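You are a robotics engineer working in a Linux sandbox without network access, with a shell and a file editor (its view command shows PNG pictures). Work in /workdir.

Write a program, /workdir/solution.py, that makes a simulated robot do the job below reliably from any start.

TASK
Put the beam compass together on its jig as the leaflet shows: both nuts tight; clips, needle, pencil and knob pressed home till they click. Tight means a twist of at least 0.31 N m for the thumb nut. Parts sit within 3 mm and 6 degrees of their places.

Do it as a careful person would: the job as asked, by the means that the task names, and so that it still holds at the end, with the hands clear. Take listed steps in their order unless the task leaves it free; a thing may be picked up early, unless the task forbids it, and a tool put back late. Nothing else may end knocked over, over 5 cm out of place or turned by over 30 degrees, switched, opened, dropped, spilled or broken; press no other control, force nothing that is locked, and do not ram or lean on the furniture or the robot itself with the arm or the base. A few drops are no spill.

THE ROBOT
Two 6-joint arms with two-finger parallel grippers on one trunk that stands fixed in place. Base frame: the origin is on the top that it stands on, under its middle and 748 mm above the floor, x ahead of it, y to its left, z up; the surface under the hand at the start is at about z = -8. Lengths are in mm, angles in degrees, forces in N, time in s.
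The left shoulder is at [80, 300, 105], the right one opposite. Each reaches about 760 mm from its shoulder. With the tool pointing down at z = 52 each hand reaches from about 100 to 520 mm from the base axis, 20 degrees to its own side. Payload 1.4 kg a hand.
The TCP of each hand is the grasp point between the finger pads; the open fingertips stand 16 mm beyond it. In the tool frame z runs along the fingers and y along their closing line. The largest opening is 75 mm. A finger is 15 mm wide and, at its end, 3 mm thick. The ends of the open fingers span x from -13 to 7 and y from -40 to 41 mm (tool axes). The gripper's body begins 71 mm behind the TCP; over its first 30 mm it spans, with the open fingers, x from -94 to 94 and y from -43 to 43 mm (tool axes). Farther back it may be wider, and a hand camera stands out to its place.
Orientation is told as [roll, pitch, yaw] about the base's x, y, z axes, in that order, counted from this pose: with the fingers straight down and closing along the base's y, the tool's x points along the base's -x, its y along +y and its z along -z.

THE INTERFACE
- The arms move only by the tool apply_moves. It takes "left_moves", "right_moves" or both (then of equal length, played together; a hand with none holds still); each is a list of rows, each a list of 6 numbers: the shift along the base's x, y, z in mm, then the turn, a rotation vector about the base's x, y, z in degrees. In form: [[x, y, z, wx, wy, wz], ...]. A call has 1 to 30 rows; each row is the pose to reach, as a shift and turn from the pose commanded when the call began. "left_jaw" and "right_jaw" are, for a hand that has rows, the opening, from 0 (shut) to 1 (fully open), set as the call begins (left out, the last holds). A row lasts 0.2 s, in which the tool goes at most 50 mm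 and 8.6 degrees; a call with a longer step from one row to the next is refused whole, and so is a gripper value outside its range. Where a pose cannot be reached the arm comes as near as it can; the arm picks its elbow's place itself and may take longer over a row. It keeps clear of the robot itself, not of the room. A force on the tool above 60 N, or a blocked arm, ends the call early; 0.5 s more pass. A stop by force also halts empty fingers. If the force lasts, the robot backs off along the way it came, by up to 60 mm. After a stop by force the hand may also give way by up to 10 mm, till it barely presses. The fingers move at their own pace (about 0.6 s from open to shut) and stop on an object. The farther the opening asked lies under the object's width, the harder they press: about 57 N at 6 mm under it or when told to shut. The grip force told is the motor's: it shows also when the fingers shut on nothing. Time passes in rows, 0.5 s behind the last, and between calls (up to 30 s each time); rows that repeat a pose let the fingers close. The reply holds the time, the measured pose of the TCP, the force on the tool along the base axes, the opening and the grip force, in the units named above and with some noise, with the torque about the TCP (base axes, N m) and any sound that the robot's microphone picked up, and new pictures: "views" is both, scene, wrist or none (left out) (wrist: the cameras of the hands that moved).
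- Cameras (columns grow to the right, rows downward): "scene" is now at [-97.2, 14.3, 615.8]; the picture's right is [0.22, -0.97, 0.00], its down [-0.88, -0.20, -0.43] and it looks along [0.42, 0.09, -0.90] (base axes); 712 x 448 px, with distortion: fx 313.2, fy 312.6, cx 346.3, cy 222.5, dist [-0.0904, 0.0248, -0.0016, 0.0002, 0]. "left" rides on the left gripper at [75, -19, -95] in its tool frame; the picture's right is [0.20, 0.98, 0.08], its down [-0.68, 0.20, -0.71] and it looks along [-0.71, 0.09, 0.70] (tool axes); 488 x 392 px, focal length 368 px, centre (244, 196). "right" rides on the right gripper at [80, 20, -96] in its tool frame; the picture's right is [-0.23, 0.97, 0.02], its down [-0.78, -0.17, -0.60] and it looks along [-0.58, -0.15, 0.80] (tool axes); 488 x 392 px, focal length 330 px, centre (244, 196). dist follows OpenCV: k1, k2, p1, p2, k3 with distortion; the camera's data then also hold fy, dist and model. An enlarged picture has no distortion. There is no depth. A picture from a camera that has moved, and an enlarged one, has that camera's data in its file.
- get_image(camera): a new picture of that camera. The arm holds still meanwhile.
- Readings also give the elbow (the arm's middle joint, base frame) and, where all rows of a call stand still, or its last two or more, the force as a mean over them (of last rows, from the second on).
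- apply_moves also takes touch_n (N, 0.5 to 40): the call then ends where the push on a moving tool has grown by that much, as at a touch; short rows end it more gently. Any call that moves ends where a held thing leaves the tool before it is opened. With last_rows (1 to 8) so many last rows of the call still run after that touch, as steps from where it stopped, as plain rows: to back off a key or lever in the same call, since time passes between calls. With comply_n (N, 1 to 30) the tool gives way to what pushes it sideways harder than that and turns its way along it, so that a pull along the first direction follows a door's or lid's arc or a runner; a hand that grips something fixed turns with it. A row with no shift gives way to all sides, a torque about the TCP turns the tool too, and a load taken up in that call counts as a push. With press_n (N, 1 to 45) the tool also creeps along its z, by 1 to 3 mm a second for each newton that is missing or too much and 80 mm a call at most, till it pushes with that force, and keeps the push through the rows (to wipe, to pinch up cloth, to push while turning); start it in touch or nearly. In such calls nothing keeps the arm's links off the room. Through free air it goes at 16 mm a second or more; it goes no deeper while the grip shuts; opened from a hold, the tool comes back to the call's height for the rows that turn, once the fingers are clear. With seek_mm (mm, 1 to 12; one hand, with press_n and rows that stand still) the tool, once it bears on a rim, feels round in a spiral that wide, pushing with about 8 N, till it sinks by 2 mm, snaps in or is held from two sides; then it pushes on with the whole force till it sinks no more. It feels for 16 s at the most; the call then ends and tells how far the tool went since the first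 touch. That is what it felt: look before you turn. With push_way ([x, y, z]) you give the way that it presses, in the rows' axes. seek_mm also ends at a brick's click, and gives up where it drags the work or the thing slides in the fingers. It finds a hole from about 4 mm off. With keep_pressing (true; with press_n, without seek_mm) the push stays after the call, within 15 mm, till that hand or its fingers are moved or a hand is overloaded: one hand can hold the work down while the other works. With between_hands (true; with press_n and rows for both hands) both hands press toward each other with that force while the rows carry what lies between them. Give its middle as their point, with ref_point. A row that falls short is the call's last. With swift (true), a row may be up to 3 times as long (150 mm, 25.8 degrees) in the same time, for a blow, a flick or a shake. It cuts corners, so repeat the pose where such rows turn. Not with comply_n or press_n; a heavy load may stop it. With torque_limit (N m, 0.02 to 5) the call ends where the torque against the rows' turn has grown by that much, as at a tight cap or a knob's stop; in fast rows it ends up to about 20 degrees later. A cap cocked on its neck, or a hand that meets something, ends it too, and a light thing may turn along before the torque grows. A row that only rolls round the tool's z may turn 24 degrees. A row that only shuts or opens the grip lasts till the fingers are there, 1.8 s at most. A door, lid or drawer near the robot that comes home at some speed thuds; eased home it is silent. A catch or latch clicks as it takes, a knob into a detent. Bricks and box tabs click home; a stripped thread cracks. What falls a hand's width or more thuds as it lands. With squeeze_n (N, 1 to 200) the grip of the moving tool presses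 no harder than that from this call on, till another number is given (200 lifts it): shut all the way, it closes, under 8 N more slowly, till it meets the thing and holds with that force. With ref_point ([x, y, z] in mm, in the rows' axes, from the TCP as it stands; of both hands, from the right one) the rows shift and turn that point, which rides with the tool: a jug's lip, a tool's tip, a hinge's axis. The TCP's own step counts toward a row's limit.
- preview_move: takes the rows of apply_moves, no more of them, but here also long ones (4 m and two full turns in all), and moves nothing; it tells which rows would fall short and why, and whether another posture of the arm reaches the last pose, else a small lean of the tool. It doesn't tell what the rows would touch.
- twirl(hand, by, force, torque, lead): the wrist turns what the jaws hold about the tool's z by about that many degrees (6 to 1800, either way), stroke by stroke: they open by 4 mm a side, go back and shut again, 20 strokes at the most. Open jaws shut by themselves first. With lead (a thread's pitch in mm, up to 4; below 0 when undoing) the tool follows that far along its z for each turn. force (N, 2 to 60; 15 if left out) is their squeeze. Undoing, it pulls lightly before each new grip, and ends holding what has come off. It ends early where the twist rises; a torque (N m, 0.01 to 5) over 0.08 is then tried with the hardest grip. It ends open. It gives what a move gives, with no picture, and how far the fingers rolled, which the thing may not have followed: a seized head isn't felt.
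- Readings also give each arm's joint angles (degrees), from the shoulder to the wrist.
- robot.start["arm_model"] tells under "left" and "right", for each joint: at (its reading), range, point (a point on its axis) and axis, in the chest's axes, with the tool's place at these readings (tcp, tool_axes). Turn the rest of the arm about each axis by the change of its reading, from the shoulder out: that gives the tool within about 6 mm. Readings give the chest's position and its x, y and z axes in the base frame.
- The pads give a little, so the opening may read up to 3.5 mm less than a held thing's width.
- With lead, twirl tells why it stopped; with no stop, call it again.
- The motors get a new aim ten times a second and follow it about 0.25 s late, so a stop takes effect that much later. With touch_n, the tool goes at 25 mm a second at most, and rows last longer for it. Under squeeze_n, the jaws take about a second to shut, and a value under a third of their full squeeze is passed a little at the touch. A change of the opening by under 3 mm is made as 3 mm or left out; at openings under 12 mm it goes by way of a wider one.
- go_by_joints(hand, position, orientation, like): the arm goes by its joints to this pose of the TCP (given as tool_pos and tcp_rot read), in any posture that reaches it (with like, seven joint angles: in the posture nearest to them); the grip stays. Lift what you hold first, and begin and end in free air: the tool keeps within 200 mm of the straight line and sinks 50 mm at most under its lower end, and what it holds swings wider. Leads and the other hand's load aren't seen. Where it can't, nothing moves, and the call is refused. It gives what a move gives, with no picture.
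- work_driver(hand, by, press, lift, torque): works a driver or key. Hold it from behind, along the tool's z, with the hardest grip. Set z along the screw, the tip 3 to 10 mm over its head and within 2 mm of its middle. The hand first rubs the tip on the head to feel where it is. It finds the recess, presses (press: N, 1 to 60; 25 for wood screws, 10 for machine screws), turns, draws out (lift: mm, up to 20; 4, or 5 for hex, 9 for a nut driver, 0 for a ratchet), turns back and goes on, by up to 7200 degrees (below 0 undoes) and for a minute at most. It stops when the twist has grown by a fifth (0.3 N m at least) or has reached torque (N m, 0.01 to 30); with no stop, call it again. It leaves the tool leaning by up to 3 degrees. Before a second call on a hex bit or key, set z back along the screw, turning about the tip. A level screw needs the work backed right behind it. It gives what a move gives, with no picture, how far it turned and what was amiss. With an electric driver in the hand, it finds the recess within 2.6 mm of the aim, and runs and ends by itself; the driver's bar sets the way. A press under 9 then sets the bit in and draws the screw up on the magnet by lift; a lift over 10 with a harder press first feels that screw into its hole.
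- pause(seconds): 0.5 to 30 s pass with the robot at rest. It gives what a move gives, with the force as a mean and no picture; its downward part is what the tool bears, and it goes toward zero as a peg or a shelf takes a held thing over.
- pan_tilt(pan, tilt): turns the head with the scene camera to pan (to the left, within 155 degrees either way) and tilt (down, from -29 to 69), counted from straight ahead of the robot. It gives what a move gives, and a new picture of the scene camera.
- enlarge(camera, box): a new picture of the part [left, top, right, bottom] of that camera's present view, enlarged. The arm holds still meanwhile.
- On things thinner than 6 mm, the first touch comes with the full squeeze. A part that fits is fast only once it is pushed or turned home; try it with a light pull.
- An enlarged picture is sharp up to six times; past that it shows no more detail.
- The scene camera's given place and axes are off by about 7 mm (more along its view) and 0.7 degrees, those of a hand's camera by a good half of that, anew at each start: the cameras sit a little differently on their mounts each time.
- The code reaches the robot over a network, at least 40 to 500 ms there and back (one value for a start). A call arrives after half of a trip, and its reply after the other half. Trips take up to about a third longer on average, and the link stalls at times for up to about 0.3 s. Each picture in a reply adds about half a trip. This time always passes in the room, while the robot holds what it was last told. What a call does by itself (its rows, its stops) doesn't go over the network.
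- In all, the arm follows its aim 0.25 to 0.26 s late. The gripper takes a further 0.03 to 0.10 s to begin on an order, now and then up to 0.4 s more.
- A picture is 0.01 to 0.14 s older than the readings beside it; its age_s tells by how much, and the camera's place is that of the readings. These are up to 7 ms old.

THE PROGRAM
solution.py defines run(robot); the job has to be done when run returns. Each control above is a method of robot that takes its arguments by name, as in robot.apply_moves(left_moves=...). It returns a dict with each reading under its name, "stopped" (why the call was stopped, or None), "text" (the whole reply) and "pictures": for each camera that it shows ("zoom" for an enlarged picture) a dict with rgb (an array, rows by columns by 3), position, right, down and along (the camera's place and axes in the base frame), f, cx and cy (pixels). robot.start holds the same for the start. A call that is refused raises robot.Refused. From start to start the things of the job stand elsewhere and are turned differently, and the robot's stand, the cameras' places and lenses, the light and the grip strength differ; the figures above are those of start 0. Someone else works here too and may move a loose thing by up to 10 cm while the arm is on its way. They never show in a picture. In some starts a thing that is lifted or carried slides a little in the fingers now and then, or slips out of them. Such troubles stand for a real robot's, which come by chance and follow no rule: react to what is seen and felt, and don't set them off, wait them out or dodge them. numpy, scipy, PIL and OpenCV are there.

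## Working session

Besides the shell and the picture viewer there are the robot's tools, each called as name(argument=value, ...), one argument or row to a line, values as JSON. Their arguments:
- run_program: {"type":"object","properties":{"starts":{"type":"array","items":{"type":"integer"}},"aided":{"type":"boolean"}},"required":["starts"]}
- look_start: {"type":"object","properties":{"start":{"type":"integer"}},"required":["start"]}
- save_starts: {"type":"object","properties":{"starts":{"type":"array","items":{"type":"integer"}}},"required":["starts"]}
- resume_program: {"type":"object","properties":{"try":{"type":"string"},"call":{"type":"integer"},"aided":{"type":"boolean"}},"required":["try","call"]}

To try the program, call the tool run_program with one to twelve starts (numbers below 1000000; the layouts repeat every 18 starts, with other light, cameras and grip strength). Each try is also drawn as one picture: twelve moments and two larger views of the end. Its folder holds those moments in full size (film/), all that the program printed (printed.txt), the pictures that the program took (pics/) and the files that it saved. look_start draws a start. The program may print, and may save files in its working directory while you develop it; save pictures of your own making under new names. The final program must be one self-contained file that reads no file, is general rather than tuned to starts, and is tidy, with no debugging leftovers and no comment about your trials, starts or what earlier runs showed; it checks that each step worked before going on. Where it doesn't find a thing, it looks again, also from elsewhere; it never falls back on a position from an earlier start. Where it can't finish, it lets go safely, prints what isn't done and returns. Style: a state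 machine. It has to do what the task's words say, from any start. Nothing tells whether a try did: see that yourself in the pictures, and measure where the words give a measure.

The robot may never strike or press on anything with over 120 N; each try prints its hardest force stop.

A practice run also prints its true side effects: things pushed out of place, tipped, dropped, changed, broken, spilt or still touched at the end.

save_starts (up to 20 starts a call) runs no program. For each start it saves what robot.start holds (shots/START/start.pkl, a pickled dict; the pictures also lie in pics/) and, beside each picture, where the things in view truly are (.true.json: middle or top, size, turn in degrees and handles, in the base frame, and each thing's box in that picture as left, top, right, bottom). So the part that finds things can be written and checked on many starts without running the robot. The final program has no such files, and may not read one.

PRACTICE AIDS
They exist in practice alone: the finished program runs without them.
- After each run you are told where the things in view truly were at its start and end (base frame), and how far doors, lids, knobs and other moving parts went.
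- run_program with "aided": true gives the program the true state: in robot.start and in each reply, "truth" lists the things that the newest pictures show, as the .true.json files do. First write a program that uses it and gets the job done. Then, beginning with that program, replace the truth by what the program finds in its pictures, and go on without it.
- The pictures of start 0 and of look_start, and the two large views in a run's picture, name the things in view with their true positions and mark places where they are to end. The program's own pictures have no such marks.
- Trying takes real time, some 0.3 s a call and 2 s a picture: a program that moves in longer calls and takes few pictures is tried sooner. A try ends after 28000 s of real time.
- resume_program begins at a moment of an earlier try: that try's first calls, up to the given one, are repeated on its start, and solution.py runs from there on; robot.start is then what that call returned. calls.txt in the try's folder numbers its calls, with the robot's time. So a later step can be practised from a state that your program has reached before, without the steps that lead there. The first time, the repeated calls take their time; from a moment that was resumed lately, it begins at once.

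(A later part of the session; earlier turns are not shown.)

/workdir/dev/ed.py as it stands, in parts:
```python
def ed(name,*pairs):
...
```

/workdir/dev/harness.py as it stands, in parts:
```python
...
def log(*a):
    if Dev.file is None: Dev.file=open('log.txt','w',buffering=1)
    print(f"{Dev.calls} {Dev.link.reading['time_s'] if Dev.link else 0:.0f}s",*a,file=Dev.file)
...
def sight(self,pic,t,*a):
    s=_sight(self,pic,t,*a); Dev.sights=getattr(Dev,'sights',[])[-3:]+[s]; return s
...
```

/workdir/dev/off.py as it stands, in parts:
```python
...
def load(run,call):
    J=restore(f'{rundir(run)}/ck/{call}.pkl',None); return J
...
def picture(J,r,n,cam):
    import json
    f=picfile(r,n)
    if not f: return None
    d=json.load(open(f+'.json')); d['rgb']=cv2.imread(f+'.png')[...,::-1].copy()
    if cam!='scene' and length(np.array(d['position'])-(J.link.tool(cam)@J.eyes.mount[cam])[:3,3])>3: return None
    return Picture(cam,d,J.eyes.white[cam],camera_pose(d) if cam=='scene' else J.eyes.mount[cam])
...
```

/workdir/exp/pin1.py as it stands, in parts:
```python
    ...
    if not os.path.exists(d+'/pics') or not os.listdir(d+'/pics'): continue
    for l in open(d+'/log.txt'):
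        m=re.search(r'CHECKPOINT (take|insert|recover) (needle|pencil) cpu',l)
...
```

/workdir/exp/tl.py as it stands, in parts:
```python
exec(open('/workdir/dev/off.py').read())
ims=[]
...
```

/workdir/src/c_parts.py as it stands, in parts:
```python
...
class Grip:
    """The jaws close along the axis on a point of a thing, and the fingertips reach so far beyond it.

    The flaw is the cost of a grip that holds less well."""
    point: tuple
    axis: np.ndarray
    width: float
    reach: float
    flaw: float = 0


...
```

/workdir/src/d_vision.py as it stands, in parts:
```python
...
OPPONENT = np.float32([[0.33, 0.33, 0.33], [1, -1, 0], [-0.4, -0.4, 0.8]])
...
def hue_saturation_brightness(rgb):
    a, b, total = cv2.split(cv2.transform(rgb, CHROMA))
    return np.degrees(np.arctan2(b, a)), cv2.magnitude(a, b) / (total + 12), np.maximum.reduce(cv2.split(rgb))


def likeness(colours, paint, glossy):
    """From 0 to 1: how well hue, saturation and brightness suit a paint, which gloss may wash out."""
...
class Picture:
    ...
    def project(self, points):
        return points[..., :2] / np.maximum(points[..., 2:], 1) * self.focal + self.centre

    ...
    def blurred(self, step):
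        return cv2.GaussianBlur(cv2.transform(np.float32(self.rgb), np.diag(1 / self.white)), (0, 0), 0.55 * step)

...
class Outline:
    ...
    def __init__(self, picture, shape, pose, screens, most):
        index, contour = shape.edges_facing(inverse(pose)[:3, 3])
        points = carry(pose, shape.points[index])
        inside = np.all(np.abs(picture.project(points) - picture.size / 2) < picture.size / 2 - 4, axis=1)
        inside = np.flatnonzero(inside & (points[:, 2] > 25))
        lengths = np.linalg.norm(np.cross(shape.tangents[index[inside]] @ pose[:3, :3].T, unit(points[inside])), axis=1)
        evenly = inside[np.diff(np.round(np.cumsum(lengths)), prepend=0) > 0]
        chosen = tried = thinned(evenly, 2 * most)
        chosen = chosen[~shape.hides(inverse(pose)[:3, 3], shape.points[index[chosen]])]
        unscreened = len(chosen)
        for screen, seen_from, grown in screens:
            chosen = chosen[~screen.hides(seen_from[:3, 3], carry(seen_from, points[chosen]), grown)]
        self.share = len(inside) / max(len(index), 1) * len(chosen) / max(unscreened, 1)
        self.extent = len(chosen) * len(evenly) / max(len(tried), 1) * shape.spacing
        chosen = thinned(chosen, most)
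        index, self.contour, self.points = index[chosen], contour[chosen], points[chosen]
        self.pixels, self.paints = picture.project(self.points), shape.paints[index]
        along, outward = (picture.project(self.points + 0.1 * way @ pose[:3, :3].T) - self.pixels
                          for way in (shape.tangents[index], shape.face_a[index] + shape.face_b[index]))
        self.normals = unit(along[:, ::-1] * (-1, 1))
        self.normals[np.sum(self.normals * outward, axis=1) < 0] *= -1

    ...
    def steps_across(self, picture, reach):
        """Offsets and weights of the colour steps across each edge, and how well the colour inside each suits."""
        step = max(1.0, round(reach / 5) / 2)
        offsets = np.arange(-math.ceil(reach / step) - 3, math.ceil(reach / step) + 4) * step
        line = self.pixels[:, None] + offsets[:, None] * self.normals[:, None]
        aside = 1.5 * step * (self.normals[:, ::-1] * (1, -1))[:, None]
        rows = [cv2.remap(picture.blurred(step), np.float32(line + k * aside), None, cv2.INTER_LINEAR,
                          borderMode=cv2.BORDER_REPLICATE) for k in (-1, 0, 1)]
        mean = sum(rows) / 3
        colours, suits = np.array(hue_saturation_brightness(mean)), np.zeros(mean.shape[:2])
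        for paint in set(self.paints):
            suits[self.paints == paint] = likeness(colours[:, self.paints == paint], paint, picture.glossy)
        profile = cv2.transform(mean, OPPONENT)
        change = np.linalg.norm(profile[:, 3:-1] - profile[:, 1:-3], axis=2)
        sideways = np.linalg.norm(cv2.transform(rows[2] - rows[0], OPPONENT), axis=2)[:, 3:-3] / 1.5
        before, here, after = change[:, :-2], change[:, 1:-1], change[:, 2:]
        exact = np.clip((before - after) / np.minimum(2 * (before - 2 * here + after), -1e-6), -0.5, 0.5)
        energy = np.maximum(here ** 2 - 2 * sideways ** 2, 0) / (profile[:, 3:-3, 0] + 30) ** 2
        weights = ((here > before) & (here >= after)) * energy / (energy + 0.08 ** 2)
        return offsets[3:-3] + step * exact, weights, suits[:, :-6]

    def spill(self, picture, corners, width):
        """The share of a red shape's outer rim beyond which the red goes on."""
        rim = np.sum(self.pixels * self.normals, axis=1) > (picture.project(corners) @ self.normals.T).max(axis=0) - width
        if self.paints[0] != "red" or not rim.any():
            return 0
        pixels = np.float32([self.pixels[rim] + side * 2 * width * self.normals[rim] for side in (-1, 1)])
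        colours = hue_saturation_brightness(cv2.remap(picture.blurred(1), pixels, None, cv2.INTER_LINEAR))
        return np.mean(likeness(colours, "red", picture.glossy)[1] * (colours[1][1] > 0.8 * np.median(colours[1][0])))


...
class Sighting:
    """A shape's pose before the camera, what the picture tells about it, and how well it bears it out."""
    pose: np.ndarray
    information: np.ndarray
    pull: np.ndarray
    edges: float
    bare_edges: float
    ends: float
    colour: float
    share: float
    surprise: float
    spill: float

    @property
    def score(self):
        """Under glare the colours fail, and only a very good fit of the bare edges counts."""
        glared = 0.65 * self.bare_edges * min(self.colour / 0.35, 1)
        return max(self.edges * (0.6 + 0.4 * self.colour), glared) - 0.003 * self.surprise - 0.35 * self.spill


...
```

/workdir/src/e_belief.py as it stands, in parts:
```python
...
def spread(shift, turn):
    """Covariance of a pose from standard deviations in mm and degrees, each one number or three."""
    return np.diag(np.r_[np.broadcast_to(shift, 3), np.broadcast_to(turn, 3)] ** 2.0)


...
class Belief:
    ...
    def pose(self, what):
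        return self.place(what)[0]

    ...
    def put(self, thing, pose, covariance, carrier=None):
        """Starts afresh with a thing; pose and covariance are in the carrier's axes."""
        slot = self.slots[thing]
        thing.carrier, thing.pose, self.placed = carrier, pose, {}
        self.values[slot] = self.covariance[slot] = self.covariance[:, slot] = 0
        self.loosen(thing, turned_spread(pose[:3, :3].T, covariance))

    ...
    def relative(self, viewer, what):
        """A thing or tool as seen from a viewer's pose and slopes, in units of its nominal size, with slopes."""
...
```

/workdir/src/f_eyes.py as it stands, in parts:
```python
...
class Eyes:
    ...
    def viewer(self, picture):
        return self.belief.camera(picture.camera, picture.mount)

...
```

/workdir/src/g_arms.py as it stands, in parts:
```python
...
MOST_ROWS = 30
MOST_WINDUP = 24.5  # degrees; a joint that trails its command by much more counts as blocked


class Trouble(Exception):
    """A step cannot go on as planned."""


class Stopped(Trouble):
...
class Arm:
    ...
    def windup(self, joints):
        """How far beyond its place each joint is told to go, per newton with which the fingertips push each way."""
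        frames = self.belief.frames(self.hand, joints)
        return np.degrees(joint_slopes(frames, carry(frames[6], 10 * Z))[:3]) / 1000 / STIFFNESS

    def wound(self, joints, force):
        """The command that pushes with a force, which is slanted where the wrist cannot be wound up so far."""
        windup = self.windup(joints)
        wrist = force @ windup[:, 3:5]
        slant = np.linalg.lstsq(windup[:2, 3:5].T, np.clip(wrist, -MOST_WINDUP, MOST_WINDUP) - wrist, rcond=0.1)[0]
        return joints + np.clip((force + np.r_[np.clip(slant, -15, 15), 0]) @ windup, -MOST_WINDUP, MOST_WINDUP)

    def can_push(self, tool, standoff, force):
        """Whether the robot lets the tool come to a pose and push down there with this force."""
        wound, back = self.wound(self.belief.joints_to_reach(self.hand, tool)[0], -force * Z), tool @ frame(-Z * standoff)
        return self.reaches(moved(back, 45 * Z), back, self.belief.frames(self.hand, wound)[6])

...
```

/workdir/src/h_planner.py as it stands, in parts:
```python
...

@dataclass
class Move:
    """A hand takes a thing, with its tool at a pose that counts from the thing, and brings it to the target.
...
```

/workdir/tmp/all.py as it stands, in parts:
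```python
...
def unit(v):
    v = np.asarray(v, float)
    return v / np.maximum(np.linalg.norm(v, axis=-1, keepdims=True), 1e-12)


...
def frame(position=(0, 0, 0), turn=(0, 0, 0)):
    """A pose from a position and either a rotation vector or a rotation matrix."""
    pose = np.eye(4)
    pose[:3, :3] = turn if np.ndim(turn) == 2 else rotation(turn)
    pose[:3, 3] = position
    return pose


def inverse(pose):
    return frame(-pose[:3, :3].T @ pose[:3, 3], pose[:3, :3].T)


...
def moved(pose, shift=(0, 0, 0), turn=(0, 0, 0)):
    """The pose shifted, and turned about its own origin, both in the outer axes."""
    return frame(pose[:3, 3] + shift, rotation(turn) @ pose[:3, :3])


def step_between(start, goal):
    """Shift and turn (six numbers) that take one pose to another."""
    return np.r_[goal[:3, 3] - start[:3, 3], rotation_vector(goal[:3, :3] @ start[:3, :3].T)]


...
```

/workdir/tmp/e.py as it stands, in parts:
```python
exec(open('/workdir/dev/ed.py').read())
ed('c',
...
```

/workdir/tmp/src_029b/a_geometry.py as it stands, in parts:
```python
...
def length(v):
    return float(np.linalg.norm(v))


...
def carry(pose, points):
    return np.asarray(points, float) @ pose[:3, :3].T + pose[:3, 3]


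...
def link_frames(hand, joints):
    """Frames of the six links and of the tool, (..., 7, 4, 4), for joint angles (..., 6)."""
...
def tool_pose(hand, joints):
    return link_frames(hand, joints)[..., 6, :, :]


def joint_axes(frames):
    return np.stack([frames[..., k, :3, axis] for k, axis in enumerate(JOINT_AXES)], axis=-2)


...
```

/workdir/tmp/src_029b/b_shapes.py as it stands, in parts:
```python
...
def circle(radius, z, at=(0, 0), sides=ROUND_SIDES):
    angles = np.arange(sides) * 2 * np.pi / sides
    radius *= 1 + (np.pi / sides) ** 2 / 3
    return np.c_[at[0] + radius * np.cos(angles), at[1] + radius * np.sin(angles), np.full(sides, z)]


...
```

View /workdir/tmp/a.png

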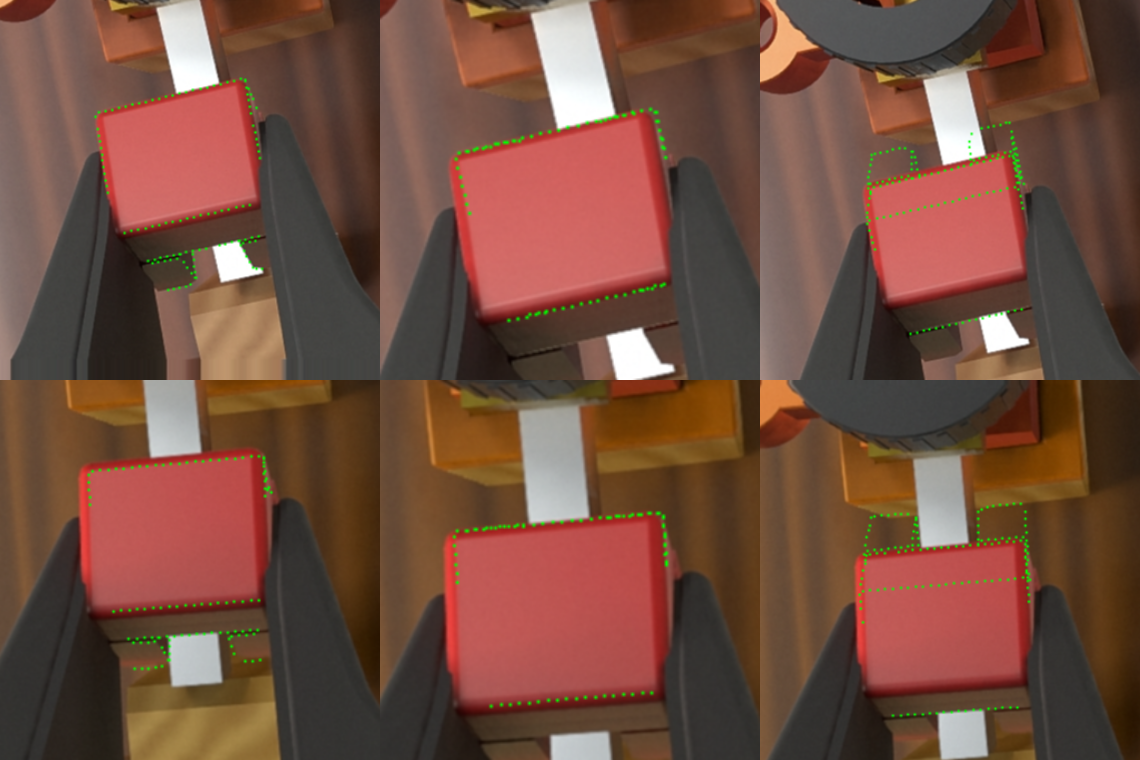

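```bash
cd /workdir && sed -n '/^def search/,$p' src/d_vision.py; sed -n 1,50p src/d_vision.py; grep -n "def edges_facing" -A12 src/b_shapes.py; ls -d runs/*/dump 2>/dev/null | head -30; ls exp | tr '\n' ' '
```

```text
def search(picture, shape, poses, doubt, reach, screens=(), taken=()):
    """Slides each pose over the picture, by up to reach pixels, avoiding taken areas. Gives (score, pose), best first."""
    step = grain(picture, shape, poses[0])
    cells, paints = math.ceil(reach / step), sorted(set(shape.paints))
    maps = picture.cues(step, tuple(paints)).copy()
    for layer, area in itertools.product(maps, taken):
        cv2.fillConvexPoly(layer, cv2.convexHull(np.int32(area / step)), 20)
    maps = np.pad(maps, ((0, 0), (cells + 3,) * 2, (cells + 3,) * 2), constant_values=20)
    windows = np.lib.stride_tricks.sliding_window_view(maps, (2 * cells + 1,) * 2, axis=(1, 2))

    def mean_of(layer, pixels):
        column, row = np.int32((pixels + 0.5) / step + 3).T
        return windows[layer, row, column].sum(axis=0, dtype=np.uint16) / np.float32(100 * max(len(row), 1))

    found = []
    for pose in poses:
        outline = Outline(picture, shape, pose, screens, 100)
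        if len(outline) < 12:
            continue
        direction = np.int32(np.round(np.arctan2(*outline.normals.T[::-1]) / math.pi * DIRECTIONS)) % DIRECTIONS
        rim = thinned(np.flatnonzero(outline.contour), 40)
        layer, offset = DIRECTIONS + np.searchsorted(paints, outline.paints[rim]), 1.3 * step * outline.normals[rim]
        scores = (0.6 * mean_of(direction, outline.pixels) + 0.28 * mean_of(layer, outline.pixels[rim] - offset)
                  + 0.12 * mean_of(layer + len(paints), outline.pixels[rim] + offset))
        _, best, _, cell = cv2.minMaxLoc(scores)
        anchor = outline.points.mean(axis=0)
        pixel = picture.project(anchor) + (np.array(cell) - cells) * step
        found.append((best, slid(picture, pose, doubt, carry(inverse(pose), anchor), pixel)))
    return sorted(found, key=lambda each: -each[0])


def backing(weights):
    """How well each edge point is borne out by the colour steps near it; about 1 for a clear step."""
    return weights.sum(axis=1) / (weights.sum(axis=1) + 0.25) / 0.8


def fit(picture, shape, pose, expected, doubt, screens=()):
    """Draws the shape's edges onto the picture's, starting at pose and held by the doubt about the expected pose."""
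    stiffness = np.linalg.inv(doubt)
    widest = 2.2 * grain(picture, shape, pose)
    for reach in np.geomspace(max(widest, 4), max(widest / 8, 2.5), 4):
        outline = Outline(picture, shape, pose, screens, 250)
        if len(outline) < 12:
            return None
        offsets, strengths, suits = outline.steps_across(picture, reach)
        mirrors = np.isin(outline.paints, ("steel", "brass", "pine"))[:, None]
        weights = strengths * (1 - np.where(mirrors, 0.4, 0.8) * (1 - suits))
        per_mm = picture.focal / outline.points[:, 2].mean()
        trust = np.where(outline.contour, 1, 0.5)
        trust *= min(outline.extent * per_mm / 8, len(outline), 40) / trust.sum()
        # The seventh unknown is how much fatter the thing looks than its model.
        slopes = np.c_[picture.slopes(outline.points, outline.normals, pose[:3, 3]), outline.contour]
        prior = np.pad(stiffness, (0, 1))
        prior[6, 6] = 1 / (0.2 + 0.04 * per_mm) ** 2
        noise, step, astray = 0.5 ** 2 + (0.08 * per_mm) ** 2, np.zeros(7), np.r_[step_between(expected, pose), 0]
        for width in np.geomspace(reach / 2, max(reach / 6, 0.7), 6):
            near = np.exp(-0.5 * ((offsets - (slopes @ step)[:, None]) / width) ** 2)
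            aim = np.average(offsets, axis=1, weights=weights * near + 1e-12)
            weighed = slopes.T * backing(weights * near) * trust / max(noise, width ** 2 / 2)
            step = np.linalg.solve(weighed @ slopes + prior, weighed @ aim - prior @ astray)
        pose = moved(pose, step[:3], step[3:6])
    joint = weighed @ slopes
    information = joint[:6, :6] - np.outer(joint[:6, 6], joint[6, :6]) / (joint[6, 6] + prior[6, 6])
    astray = step_between(expected, pose)
    colour = suits[np.arange(len(outline)), np.abs(offsets - (slopes @ step)[:, None]).argmin(axis=1)]
    endwise = (outline.normals @ np.linalg.eigh(outline.normals.T @ outline.normals)[1][:, 0]) ** 2 + 1e-6
    edges, bare_edges, ends, colour = (np.average(values, weights=trust * share) for values, share in (
        (backing(weights * near), 1), (backing(strengths * near), 1), (backing(weights * near), endwise), (colour, 1)))
    return Sighting(pose, information, stiffness @ astray, edges, bare_edges, ends, colour, outline.share,
                    astray @ stiffness @ astray, outline.spill(picture, carry(pose, shape.corners), 1 + 0.5 * per_mm))


def track(picture, shape, expected, doubt, screens):
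    """The best sighting of a shape near its expected pose, or None where too little of it is in view."""
    outline = Outline(picture, shape, expected, screens, 60)
    if len(outline) < 12:
        return None
    anchor, step = outline.points.mean(axis=0), grain(picture, shape, expected)
    shift = picture.slopes(np.array([anchor, anchor]), np.eye(2), expected[:3, 3])
    reach = 3.5 * math.sqrt(np.linalg.eigvalsh(shift @ doubt @ shift.T)[-1])
    rest = doubt - doubt @ shift.T @ np.linalg.solve(shift @ doubt @ shift.T, shift @ doubt)
    slopes = picture.slopes(outline.points, outline.normals, expected[:3, 3])
    warps = np.sqrt(np.abs(np.linalg.eigvals(rest @ slopes.T @ slopes / len(slopes))))
    starts = [expected]
    if reach > 1.5 * step or warps.max() > 0.5 * step:
        count = int(min(np.prod(1 + 2.5 * warps / step), 60))
        draws = np.random.default_rng(0).multivariate_normal(np.zeros(6), 1.5 * rest, count, check_valid="ignore")
        poses = [expected] + [moved(expected, draw[:3], draw[3:]) for draw in draws]
        starts += [pose for _, pose in search(picture, shape, poses, doubt, min(reach, 40 * step), screens)[:2]]
    sightings = [fit(picture, shape, start, expected, doubt, screens) for start in starts]
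    return max(filter(None, sightings), key=lambda each: each.score, default=None)


# --------------------------------------------------------------------------- finding shapes in pictures

PAINTS = {  # ranges of hue, saturation and brightness
    "red": ((-14, 10), (0.30, 1), (40, 999)),
    "orange": ((12, 32), (0.37, 1), (50, 999)),
    "blue": ((-142, -115), (0.18, 1), (15, 999)),
    "purple": ((-108, -70), (0.09, 0.3), (15, 999)),
    "brass": ((27, 50), (0.25, 0.55), (40, 999)),
    "brown": ((3, 26), (0.14, 0.36), (40, 150)),
    "walnut": ((8, 29), (0.18, 0.38), (50, 170)),
    "pine": ((20, 42), (0.10, 0.3), (90, 999)),
    "steel": ((-180, 180), (0, 0.07), (75, 999)),
    "mirror": ((-180, 180), (0, 0.3), (40, 999)),
    "black": ((-180, 180), (0, 0.1), (0, 58)),
    "paper": ((-180, 180), (0, 0.08), (140, 999)),
}
OPPONENT = np.float32([[0.33, 0.33, 0.33], [1, -1, 0], [-0.4, -0.4, 0.8]])
CHROMA = np.float32([[1, -0.5, -0.5], [0, 0.866, -0.866], [1, 1, 1]])
DIRECTIONS = 8


def hue_saturation_brightness(rgb):
    a, b, total = cv2.split(cv2.transform(rgb, CHROMA))
    return np.degrees(np.arctan2(b, a)), cv2.magnitude(a, b) / (total + 12), np.maximum.reduce(cv2.split(rgb))


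def likeness(colours, paint, glossy):
    """From 0 to 1: how well hue, saturation and brightness suit a paint, which gloss may wash out."""
    ranges, result = np.float32(PAINTS[paint]), 1
    if glossy:
        ranges = ranges * np.float32([[1, 1], [0.5, 1.2], [0.4, 1.5]]) + np.float32([[-14, 5 + 7 * (paint == "brown")], [0, 0.02], [0, 0]])
    for value, (low, high), ramp in zip(colours, ranges, (7, 0.06, 25)):
        result = result * np.clip(1 - np.maximum(low - value, value - high) / ramp, 0, 1)
    return result


class Picture:
    """A picture without distortion, balanced to the camera's white."""

    def __init__(self, camera, data, white, mount):
        self.camera, self.rgb, self.white = camera, data["rgb"], np.float32(white)
        self.mount, self.glossy = mount, camera in HANDS
        self.focal, self.centre = data["f"], np.array([data["cx"], data["cy"]]) - 0.5
        self.size = np.array(self.rgb.shape[1::-1])

    def project(self, points):
        return points[..., :2] / np.maximum(points[..., 2:], 1) * self.focal + self.centre

121:    def edges_facing(self, eye):
122-        """Indices of the edge points that face the eye, and which of them lie on a contour."""
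123-        front_a, front_b = self.face_a @ eye > self.level_a, self.face_b @ eye > self.level_b
124-        index = np.flatnonzero((front_a != front_b) | (front_a & self.sharp))
125-        return index, (front_a != front_b)[index]
126-
127-
128-def thinned(items, most):
129-    return items if len(items) <= most else items[np.linspace(0, len(items) - 1, most).astype(int)]
runs/015_start2/dump
runs/016_start2/dump
runs/017_start2/dump
runs/018_start2/dump
runs/019_start2/dump
runs/021_start2/dump
runs/022_start2/dump
runs/023_start2/dump
runs/024_start2/dump
runs/025_start2/dump
runs/026_start2/dump
runs/027_start2/dump
runs/028_start2/dump
al.py bf.py bf2.py bf3.py box.py br.py br2.py c1.py crop.py d1.py d2.py d3.py d4.py dims.py dims2.py ds.py e1.py e2.py e3.py e4.py e5.py e6.py e7.py ex.py fit0.py fw.py g1.py g2.py g3.py j1.py j2.py j3.py k1.py k2.py lag2.py lag3.py lib0.py ly.py map.py nd.py nm.py p0.py p1.py p2.py p3.py pin1.py pin2.py pincases.pkl pl.py pl2.py pr.py pv.py self.py self2.py self3.py sh.py sh2.py sh3.py st.py sv.py t.py t1.py t2.py t3.py t4.py tl.py tt.py u1.py u2.py v1.py why.py 
```

```bash
cd /workdir && cat dev/ed.py; python3 - <<'E'
exec(open('/workdir/dev/ed.py').read())
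ed('d','''        self.normals = unit(along[:, ::-1] * (-1, 1))
''','''        sights = unit(self.points) @ pose[:3, :3]
        self.facing = -np.minimum(*(np.sum(faces[index] * sights, axis=1) for faces in (shape.face_a, shape.face_b)))
        self.normals = unit(along[:, ::-1] * (-1, 1))
''','''        profile = cv2.transform(mean, OPPONENT)
''','''        if picture.glossy and self.paints[0] == "red":  # at a glancing angle the plastic mirrors what is around it
            suits = np.maximum(suits, np.interp(self.facing, (0.4, 0.55), (GLANCE, 0))[:, None])
        profile = cv2.transform(mean, OPPONENT)
''','DIRECTIONS = 8\n','DIRECTIONS = 8\nGLANCE = 0.7\n')
E
cat > exp/tl2.py <<'E'
exec(open('/workdir/dev/off.py').read())
for d in sorted(glob.glob('/workdir/runs/04[79]_*')):
    if not os.path.exists(d+'/pics'): continue
    r=d.split('/')[-1].replace('_start',':')
    for l in open(d+'/log.txt'):
        if 'CHECKPOINT insert clip' not in l: continue
        c=int(l.split()[0]); J=load(r,c); t=J.part; h=t.carrier; pic=picture(J,r,c+1,h); P0=t.pose.copy()
        if pic is None: continue
        for GLANCE in (0,0.7,1):
            out=[]
            for ang in (-24,-12,0,12,24):
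                top=frame(Z*19.8*J.belief.scale); P=moved(P0@top,turn=Y*ang)@inverse(top)
                J.belief.put(t,P,spread(1.5,5),h); s=J.eyes.sight(pic,t)
                J.belief.put(t,P0,spread(1.5,5),h); M0=J.belief.relative(J.eyes.viewer(pic),t)[0]
                turn=(J.eyes.mount[h][:3,:3]@step_between(M0,s.pose)[3:])[1]
                out.append(f'{s.score+.003*s.surprise:.2f}@{turn:3.0f}')
            print(r,c,GLANCE,*out,(unit(M0[:3,3])@M0[:3,:3]).round(1) if GLANCE==0 else '')
E
python3 exp/tl2.py
```

```text
def ed(name,*pairs):
    import glob
    p=glob.glob(f'/workdir/src/{name}_*.py')[0] if len(name)==1 else '/workdir/'+name; s=open(p).read()
    for a,b in zip(pairs[::2],pairs[1::2]):
        if isinstance(a,tuple):
            i=s.index(a[0]); j=s.index(a[1],i) if a[1] else len(s); s=s[:i]+b+s[j:]
        else:
            assert a in s,(name,a); s=s.replace(a,b)
    open(p,'w').write(s)
047:162 1019 0 0.77@ -2 0.83@ -0 0.82@  0 0.73@ 16 0.74@ 22 [ 0.9  0.1 -0.4]
047:162 1019 0.7 0.84@ -0 0.86@ -0 0.85@  0 0.72@ 10 0.74@ 22 
047:162 1019 1 0.82@ -1 0.87@ -0 0.86@  0 0.74@ 10 0.74@ 22 
047:162 1129 0 0.84@ -4 0.85@ -1 0.84@ -0 0.82@  1 0.63@ 10 [ 1.  -0.1 -0.1]
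047:162 1129 0.7 0.85@ -3 0.86@ -1 0.84@ -0 0.82@  1 0.58@ 13 
047:162 1129 1 0.86@ -3 0.86@ -1 0.84@  0 0.82@  1 0.60@ 13 
047:163 648 0 0.54@-18 0.91@  1 0.90@  2 0.90@  1 0.58@  9 [ 0.6  0.1 -0.8]
047:163 648 0.7 0.53@-20 0.91@  1 0.90@  1 0.90@  2 0.59@  9 
047:163 648 1 0.51@-19 0.91@  1 0.91@  1 0.91@  1 0.60@  9 
047:163 768 0 0.87@-11 0.85@-11 0.78@  0 0.76@  1 0.51@ 12 [ 1.  -0.1  0. ]
047:163 768 0.7 0.87@-11 0.84@-11 0.88@ -0 0.87@ -0 0.50@ 12 
047:163 768 1 0.82@-11 0.84@-11 0.91@ -0 0.89@ -0 0.50@ 11 
047:167 839 0 0.91@ -0 0.91@ -0 0.91@ -0 0.90@ -0 0.87@ -0 [ 0.8  0.1 -0.6]
047:167 839 0.7 0.91@ -0 0.91@ -0 0.91@ -0 0.89@ -0 0.88@  0 
047:167 839 1 0.91@ -0 0.91@ -0 0.91@ -0 0.89@ -0 0.88@ -0 
047:167 998 0 0.46@-22 0.90@ -0 0.90@ -0 0.89@ -0 0.87@ -0 [ 0.7 -0.2 -0.7]
047:167 998 0.7 0.46@-26 0.90@ -0 0.90@ -0 0.89@ -0 0.86@ -0 
047:167 998 1 0.46@-23 0.90@ -0 0.90@ -0 0.89@ -0 0.87@ -0 
047:169 924 0 0.58@-21 0.91@  0 0.90@  0 0.90@  0 0.89@  0 [ 0.7 -0.1 -0.7]
047:169 924 0.7 0.58@-22 0.92@  0 0.91@  0 0.92@  0 0.90@  0 
047:169 924 1 0.55@-19 0.92@  0 0.92@  0 0.92@  0 0.92@  0 
047:169 1049 0 0.52@-19 0.91@ -0 0.92@ -0 0.92@ -0 0.78@  4 [-0.6  0.1 -0.8]
047:169 1049 0.7 0.53@-19 0.93@ -0 0.93@ -0 0.94@ -0 0.79@  4 
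047:169 1049 1 0.42@-19 0.93@ -0 0.94@ -0 0.92@ -0 0.78@  4 
047:171 795 0 0.51@-19 0.90@  1 0.90@  1 0.90@  1 0.53@ 13 [ 0.6  0.1 -0.8]
047:171 795 0.7 0.51@-18 0.90@  1 0.90@  1 0.90@  1 0.53@ 13 
047:171 795 1 0.51@-18 0.90@  1 0.90@  1 0.90@  1 0.55@ 13 
047:172 1033 0 0.84@ -0 0.85@ -0 0.84@  0 0.82@  6 0.47@ 17 [ 1.  -0.1 -0.1]
047:172 1033 0.7 0.85@ -4 0.85@ -0 0.83@  0 0.82@  6 0.51@ 16 
047:172 1033 1 0.87@ -4 0.88@ -4 0.84@  0 0.83@  6 0.54@ 16 
047:174 770 0 0.55@-21 0.90@  0 0.89@  0 0.90@  0 0.90@  0 [-0.6 -0.1 -0.8]
047:174 770 0.7 0.55@-21 0.90@  0 0.90@  0 0.90@  0 0.90@  0 
047:174 770 1 0.55@-21 0.90@  0 0.90@  0 0.90@  0 0.90@  0 
047:174 922 0 0.55@-19 0.91@  1 0.92@  1 0.92@  1 0.91@  1 [-0.7 -0.1 -0.7]
047:174 922 0.7 0.56@-19 0.92@  1 0.93@  1 0.93@  1 0.91@  1 
047:174 922 1 0.56@-19 0.93@  1 0.93@  1 0.93@  1 0.93@  1 
047:176 1315 0 0.78@ -1 0.79@ -0 0.77@ -0 0.76@ -0 0.72@ -0 [ 0.8  0.1 -0.6]
047:176 1315 0.7 0.78@ -1 0.79@ -0 0.77@ -1 0.76@ -1 0.74@ -0 
047:176 1315 1 0.78@ -1 0.80@ -0 0.78@ -0 0.77@ -0 0.74@ -0 
047:177 821 0 0.71@ -3 0.86@  0 0.85@  0 0.87@  0 0.86@  1 [ 0.8  0.1 -0.6]
047:177 821 0.7 0.73@ -3 0.86@  0 0.85@  0 0.86@  0 0.86@  0 
047:177 821 1 0.72@ -3 0.86@  0 0.85@  0 0.87@  0 0.86@  0 
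047:177 951 0 0.85@ -0 0.85@ -0 0.87@ -0 0.87@ -0 0.82@  7 [ 1.  -0.2 -0.2]
047:177 951 0.7 0.85@ -0 0.85@ -0 0.87@ -0 0.87@  0 0.82@  7 
047:177 951 1 0.89@ -3 0.90@ -3 0.89@ -3 0.87@  0 0.82@  7 
047:179 771 0 0.91@ -4 0.92@ -3 0.87@ -4 0.85@  3 0.62@  9 [ 1.   0.1 -0.1]
047:179 771 0.7 0.92@ -4 0.88@ -3 0.89@  1 0.87@  2 0.64@ 11 
047:179 771 1 0.89@ -3 0.90@ -3 0.92@  1 0.89@  2 0.65@ 11 
047:179 1006 0 0.79@-23 0.85@ -0 0.85@  0 0.85@  0 0.48@ 23 [ 0.3 -0.2 -0.9]
047:179 1006 0.7 0.79@-23 0.86@ -0 0.85@  0 0.85@  0 0.47@ 27 
047:179 1006 1 0.79@-23 0.85@ -0 0.85@  0 0.85@  0 0.48@ 27 
049:182 609 0 0.51@-19 0.80@ -4 0.87@  0 0.88@  1 0.33@ 31 [-0.   0.1 -1. ]
049:182 609 0.7 0.67@-19 0.79@ -4 0.87@  0 0.88@  1 0.35@ 31 
049:182 609 1 0.72@-19 0.69@ -8 0.87@  0 0.88@  1 0.41@ 32 
049:182 829 0 0.92@  0 0.92@ -0 0.91@ -0 0.90@ -0 0.89@  0 [ 0.8  0.1 -0.6]
049:182 829 0.7 0.92@ -0 0.92@ -0 0.92@ -0 0.90@ -0 0.89@  0 
049:182 829 1 0.93@ -0 0.93@ -0 0.92@ -0 0.91@ -0 0.89@  0 
049:183 643 0 0.73@-23 0.87@ -1 0.87@ -1 0.87@  0 0.32@ 31 [-0.   0.1 -1. ]
049:183 643 0.7 0.79@-23 0.87@ -1 0.86@  0 0.87@  0 0.35@ 31 
049:183 643 1 0.83@-23 0.87@ -1 0.86@  0 0.87@  0 0.29@ 30 
049:183 930 0 0.55@-12 0.84@  0 0.81@  0 0.80@  0 0.80@  0 [ 0.8  0.1 -0.6]
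049:183 930 0.7 0.46@-12 0.84@  0 0.81@  0 0.81@  0 0.81@  0 
049:183 930 1 0.48@-11 0.84@  0 0.81@  0 0.80@  0 0.80@  0 
049:184 672 0 0.84@-24 0.86@  0 0.87@  0 0.88@  0 0.65@  4 [-0.3  0.1 -0.9]
049:184 672 0.7 0.84@-24 0.86@  0 0.87@  0 0.88@  0 0.67@  5 
049:184 672 1 0.84@-24 0.86@  0 0.87@  0 0.88@  0 0.68@  4 
049:184 829 0 0.88@ -5 0.89@ -6 0.86@  1 0.84@  1 0.65@  6 [ 1.   0.1 -0.1]
049:184 829 0.7 0.81@ -5 0.87@ -6 0.86@ -0 0.86@  0 0.60@  9 
049:184 829 1 0.85@ -5 0.91@ -0 0.89@ -0 0.91@  0 0.62@  9 
049:186 676 0 0.79@-11 0.78@ -6 0.81@ -0 0.79@ -0 0.40@ 23 [ 1.  -0.1  0. ]
049:186 676 0.7 0.81@-11 0.81@ -7 0.85@ -0 0.85@ -0 0.40@ 25 
049:186 676 1 0.81@-12 0.83@ -7 0.87@ -0 0.87@ -0 0.40@ 25 
049:186 811 0 0.89@ -0 0.88@  0 0.88@  0 0.87@  0 0.86@  0 [ 0.8  0.1 -0.6]
049:186 811 0.7 0.88@ -0 0.89@  0 0.88@  0 0.88@  0 0.87@  0 
049:186 811 1 0.88@ -0 0.88@  0 0.88@  0 0.88@  0 0.87@  0 
049:188 588 0 0.01@-29 0.58@ -0 0.56@ -0 0.28@  5 0.17@ 38 [-0.  -0.1 -1. ]
049:188 588 0.7 0.04@-28 0.52@ -0 0.56@ -0 0.33@  2 0.17@ 38 
049:188 588 1 0.05@-30 0.66@ -0 0.56@ -0 0.27@  4 0.17@ 38 
049:188 679 0 0.67@-10 0.85@ -3 0.84@  0 0.82@  6 0.69@  8 [ 1.  -0.1 -0.1]
049:188 679 0.7 0.70@-11 0.85@ -3 0.84@ -1 0.85@  7 0.72@  8 
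049:188 679 1 0.71@-12 0.86@ -3 0.84@ -1 0.85@  7 0.74@  8 
049:189 775 0 0.33@-36 0.95@ -0 0.95@ -0 0.92@ -0 0.65@  8 [ 0.6  0.1 -0.8]
049:189 775 0.7 0.33@-36 0.95@ -0 0.95@ -0 0.93@ -0 0.66@  8 
049:189 775 1 0.38@-37 0.95@ -0 0.95@ -0 0.93@ -0 0.64@  8 
049:191 648 0 0.78@-14 0.81@-10 0.83@ -4 0.80@  1 0.58@  6 [ 1.  -0.1  0. ]
049:191 648 0.7 0.83@-14 0.86@ -8 0.88@ -0 0.88@  0 0.63@  4 
049:191 648 1 0.85@-14 0.88@ -8 0.91@ -0 0.92@  0 0.58@  5 
049:193 703 0 0.88@ -0 0.88@  0 0.87@  0 0.87@  0 0.58@ 19 [ 0.9 -0.1 -0.5]
049:193 703 0.7 0.89@  0 0.88@  0 0.87@  0 0.87@  0 0.58@ 21 
049:193 703 1 0.89@  0 0.89@  0 0.88@  0 0.88@  0 0.60@ 18 
049:193 908 0 0.41@-37 0.94@ -0 0.95@ -0 0.94@  0 0.73@  5 [-0.6 -0.1 -0.8]
049:193 908 0.7 0.40@-37 0.94@ -0 0.95@ -0 0.94@  0 0.73@  5 
049:193 908 1 0.40@-34 0.94@ -0 0.95@ -0 0.94@  0 0.73@  5 
049:194 681 0 0.88@ -2 0.89@ -2 0.89@ -2 0.88@ -1 0.87@ -0 [ 0.8 -0.1 -0.6]
049:194 681 0.7 0.87@ -2 0.90@ -2 0.89@ -2 0.88@ -2 0.86@ -1 
049:194 681 1 0.88@ -2 0.90@ -2 0.88@ -2 0.88@ -1 0.87@ -0 
049:196 681 0 0.87@ -3 0.87@ -3 0.87@ -2 0.87@ -2 0.83@ -1 [ 0.8 -0.2 -0.5]
049:196 681 0.7 0.86@ -3 0.87@ -3 0.87@ -3 0.87@ -2 0.82@  0 
049:196 681 1 0.87@ -3 0.87@ -3 0.88@ -3 0.87@ -2 0.81@  0 
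049:196 800 0 0.56@-10 0.84@  0 0.84@  0 0.83@ -0 0.82@  0 [ 0.8  0.1 -0.6]
049:196 800 0.7 0.56@-10 0.85@  0 0.84@  0 0.83@  0 0.82@  0 
049:196 800 1 0.57@-10 0.85@  0 0.84@  0 0.83@ -0 0.82@  0 
```

```bash
cd /workdir && python3 - <<'E'
exec(open('/workdir/dev/ed.py').read())
ed('d','(GLANCE, 0)','(0.8, 0)','GLANCE = 0.7\n','',
('    def spill(self','@dataclass\nclass Sighting'),'''    def flaw(self, picture, shape, pose, width):
        """What speaks against a red shape's fit: red that goes on beyond its rim, or nothing but its plain top showing."""
        corners = picture.project(carry(pose, shape.corners))
        rim = np.sum(self.pixels * self.normals, axis=1) > (corners @ self.normals.T).max(axis=0) - width
        if self.paints[0] != "red" or not rim.any():
            return 0
        pixels = np.float32([self.pixels[rim] + side * 2 * width * self.normals[rim] for side in (-1, 1)])
        colours = hue_saturation_brightness(cv2.remap(picture.blurred(1), pixels, None, cv2.INTER_LINEAR))
        spill = np.mean(likeness(colours, "red", picture.glossy)[1] * (colours[1][1] > 0.8 * np.median(colours[1][0])))
        return 0.35 * spill + np.interp(-unit(pose[:3, 3]) @ pose[:3, 2], (0.978, 0.99), (0, 0.22))


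''','    spill: float','    flaw: float','- 0.35 * self.spill','- self.flaw',
'outline.spill(picture, carry(pose, shape.corners), 1 + 0.5 * per_mm)','outline.flaw(picture, shape, pose, 1 + 0.5 * per_mm)')
ed('g',('MOST_WINDUP = 24.5','\n\n\nclass Trouble'),'MOST_WINDUP, MOST_TURN = 24.5, 37.5  # degrees; a joint or a tool that trails its command by more counts as blocked',
('    def wound(self','    def can_push'),'''    def wound(self, joints, force):
        """The command that pushes with a force, which is slanted where the arm cannot be wound up so far."""
        slants = np.vstack([circle(radius, 0, sides=36) for radius in range(21)])
        windups = (force + slants) @ self.windup(joints)
        turns = np.linalg.norm(windups @ joint_axes(link_frames(self.hand, joints)), axis=1)
        excess = np.maximum(np.maximum(turns / MOST_TURN, np.abs(windups).max(axis=1) / MOST_WINDUP), 1)
        return joints + (windups / excess[:, None])[excess.argmin()]

''')
E
grep -n "def circle" -A4 src/b_shapes.py src/a_geometry.py; grep -n "def joint_axes" -A4 src/*.py
cat > exp/w1.py <<'E'
exec(open('/workdir/dev/off.py').read())
J=load('049:189',897); arm=J.hands['right'].arm
for q in ([59,49,-45,-42,13,14],[75,52,-42,-55,-46,-39],[-10,-22,39,-48,1,-3],[30,0,22,-24,-5,106]):
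  q=np.array(q,float)
  for f in (24,30,36,42,48):
    g=arm.wound(q,-f*Z); F=np.linalg.lstsq(arm.windup(q).T,g-q,rcond=None)[0]
    print(f,(g-q).round(1),F.round(1),round(length(step_between(tool_pose('right',q),tool_pose('right',g))[3:]),1))
E
python3 exp/w1.py
```

```text
src/b_shapes.py:49:def circle(radius, z, at=(0, 0), sides=ROUND_SIDES):
src/b_shapes.py-50-    angles = np.arange(sides) * 2 * np.pi / sides
src/b_shapes.py-51-    radius *= 1 + (np.pi / sides) ** 2 / 3
src/b_shapes.py-52-    return np.c_[at[0] + radius * np.cos(angles), at[1] + radius * np.sin(angles), np.full(sides, z)]
src/b_shapes.py-53-
src/a_geometry.py:117:def joint_axes(frames):
src/a_geometry.py-118-    return np.stack([frames[..., k, :3, axis] for k, axis in enumerate(JOINT_AXES)], axis=-2)
src/a_geometry.py-119-
src/a_geometry.py-120-
src/a_geometry.py-121-def joint_slopes(frames, point):
24 [ 0.  10.1  6.5 18.7 -3.  -0. ] [ -0.  -0. -24.] 35.4
30 [-0.7 12.6  7.5 16.3 -6.1  0.9] [  3.8   3.2 -30. ] 36.7
36 [-0.8 15.   8.4 13.3 -7.3  1.3] [  6.4   7.7 -36. ] 37.3
42 [-0.1 17.5  9.3 10.3 -6.5  1.3] [  7.5  13.  -42. ] 37.4
48 [-0.1 19.6 10.1  7.4 -7.5  1.7] [  9.9  17.1 -47.2] 37.6
24 [-0.6 10.4  6.5 18.5 11.8  0.1] [  1.9   0.7 -24. ] 37.3
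30 [-1.9 13.   7.4 15.1 14.8 -1. ] [  7.7   6.4 -30. ] 37.5
36 [-2.  15.6  8.  10.5 20.5 -2.7] [ 11.6  13.8 -36. ] 37.9
42 [-1.9 15.2  7.9 11.1 19.9 -2.5] [ 10.8  12.8 -35.1] 37.9
48 [-1.5 14.3  7.7 12.6 18.6 -2. ] [  8.9  10.6 -33.1] 37.8
24 [ 0.   4.3  6.1 14.6 -0.   0.1] [  0.  -0. -24.] 25.1
30 [ 0.   5.4  7.6 18.3 -0.   0.1] [  0.  -0. -30.] 31.3
36 [ 0.1  6.5  9.  20.4  0.2  0.1] [  1.   0. -36.] 35.8
42 [ 0.2  7.5  9.9 19.3  0.8 -0.1] [  4.   0. -42.] 36.8
48 [ 0.3  8.6 10.7 16.8  1.6 -0.3] [  8.   0. -48.] 36.1
24 [ 0.   4.8  4.8  3.4  9.9 -0. ] [  0.  -0. -24.] 16.3
30 [ 0.   6.   6.   4.3 12.3 -0. ] [  0.  -0. -30.] 20.4
36 [ 0.   7.2  7.2  5.1 14.8 -0. ] [  0.  -0. -36.] 24.5
42 [ 0.   8.4  8.4  6.  17.3 -0. ] [  0.  -0. -42.] 28.5
48 [ 0.   9.6  9.6  6.8 19.7 -0. ] [  0.  -0. -48.] 32.6
```

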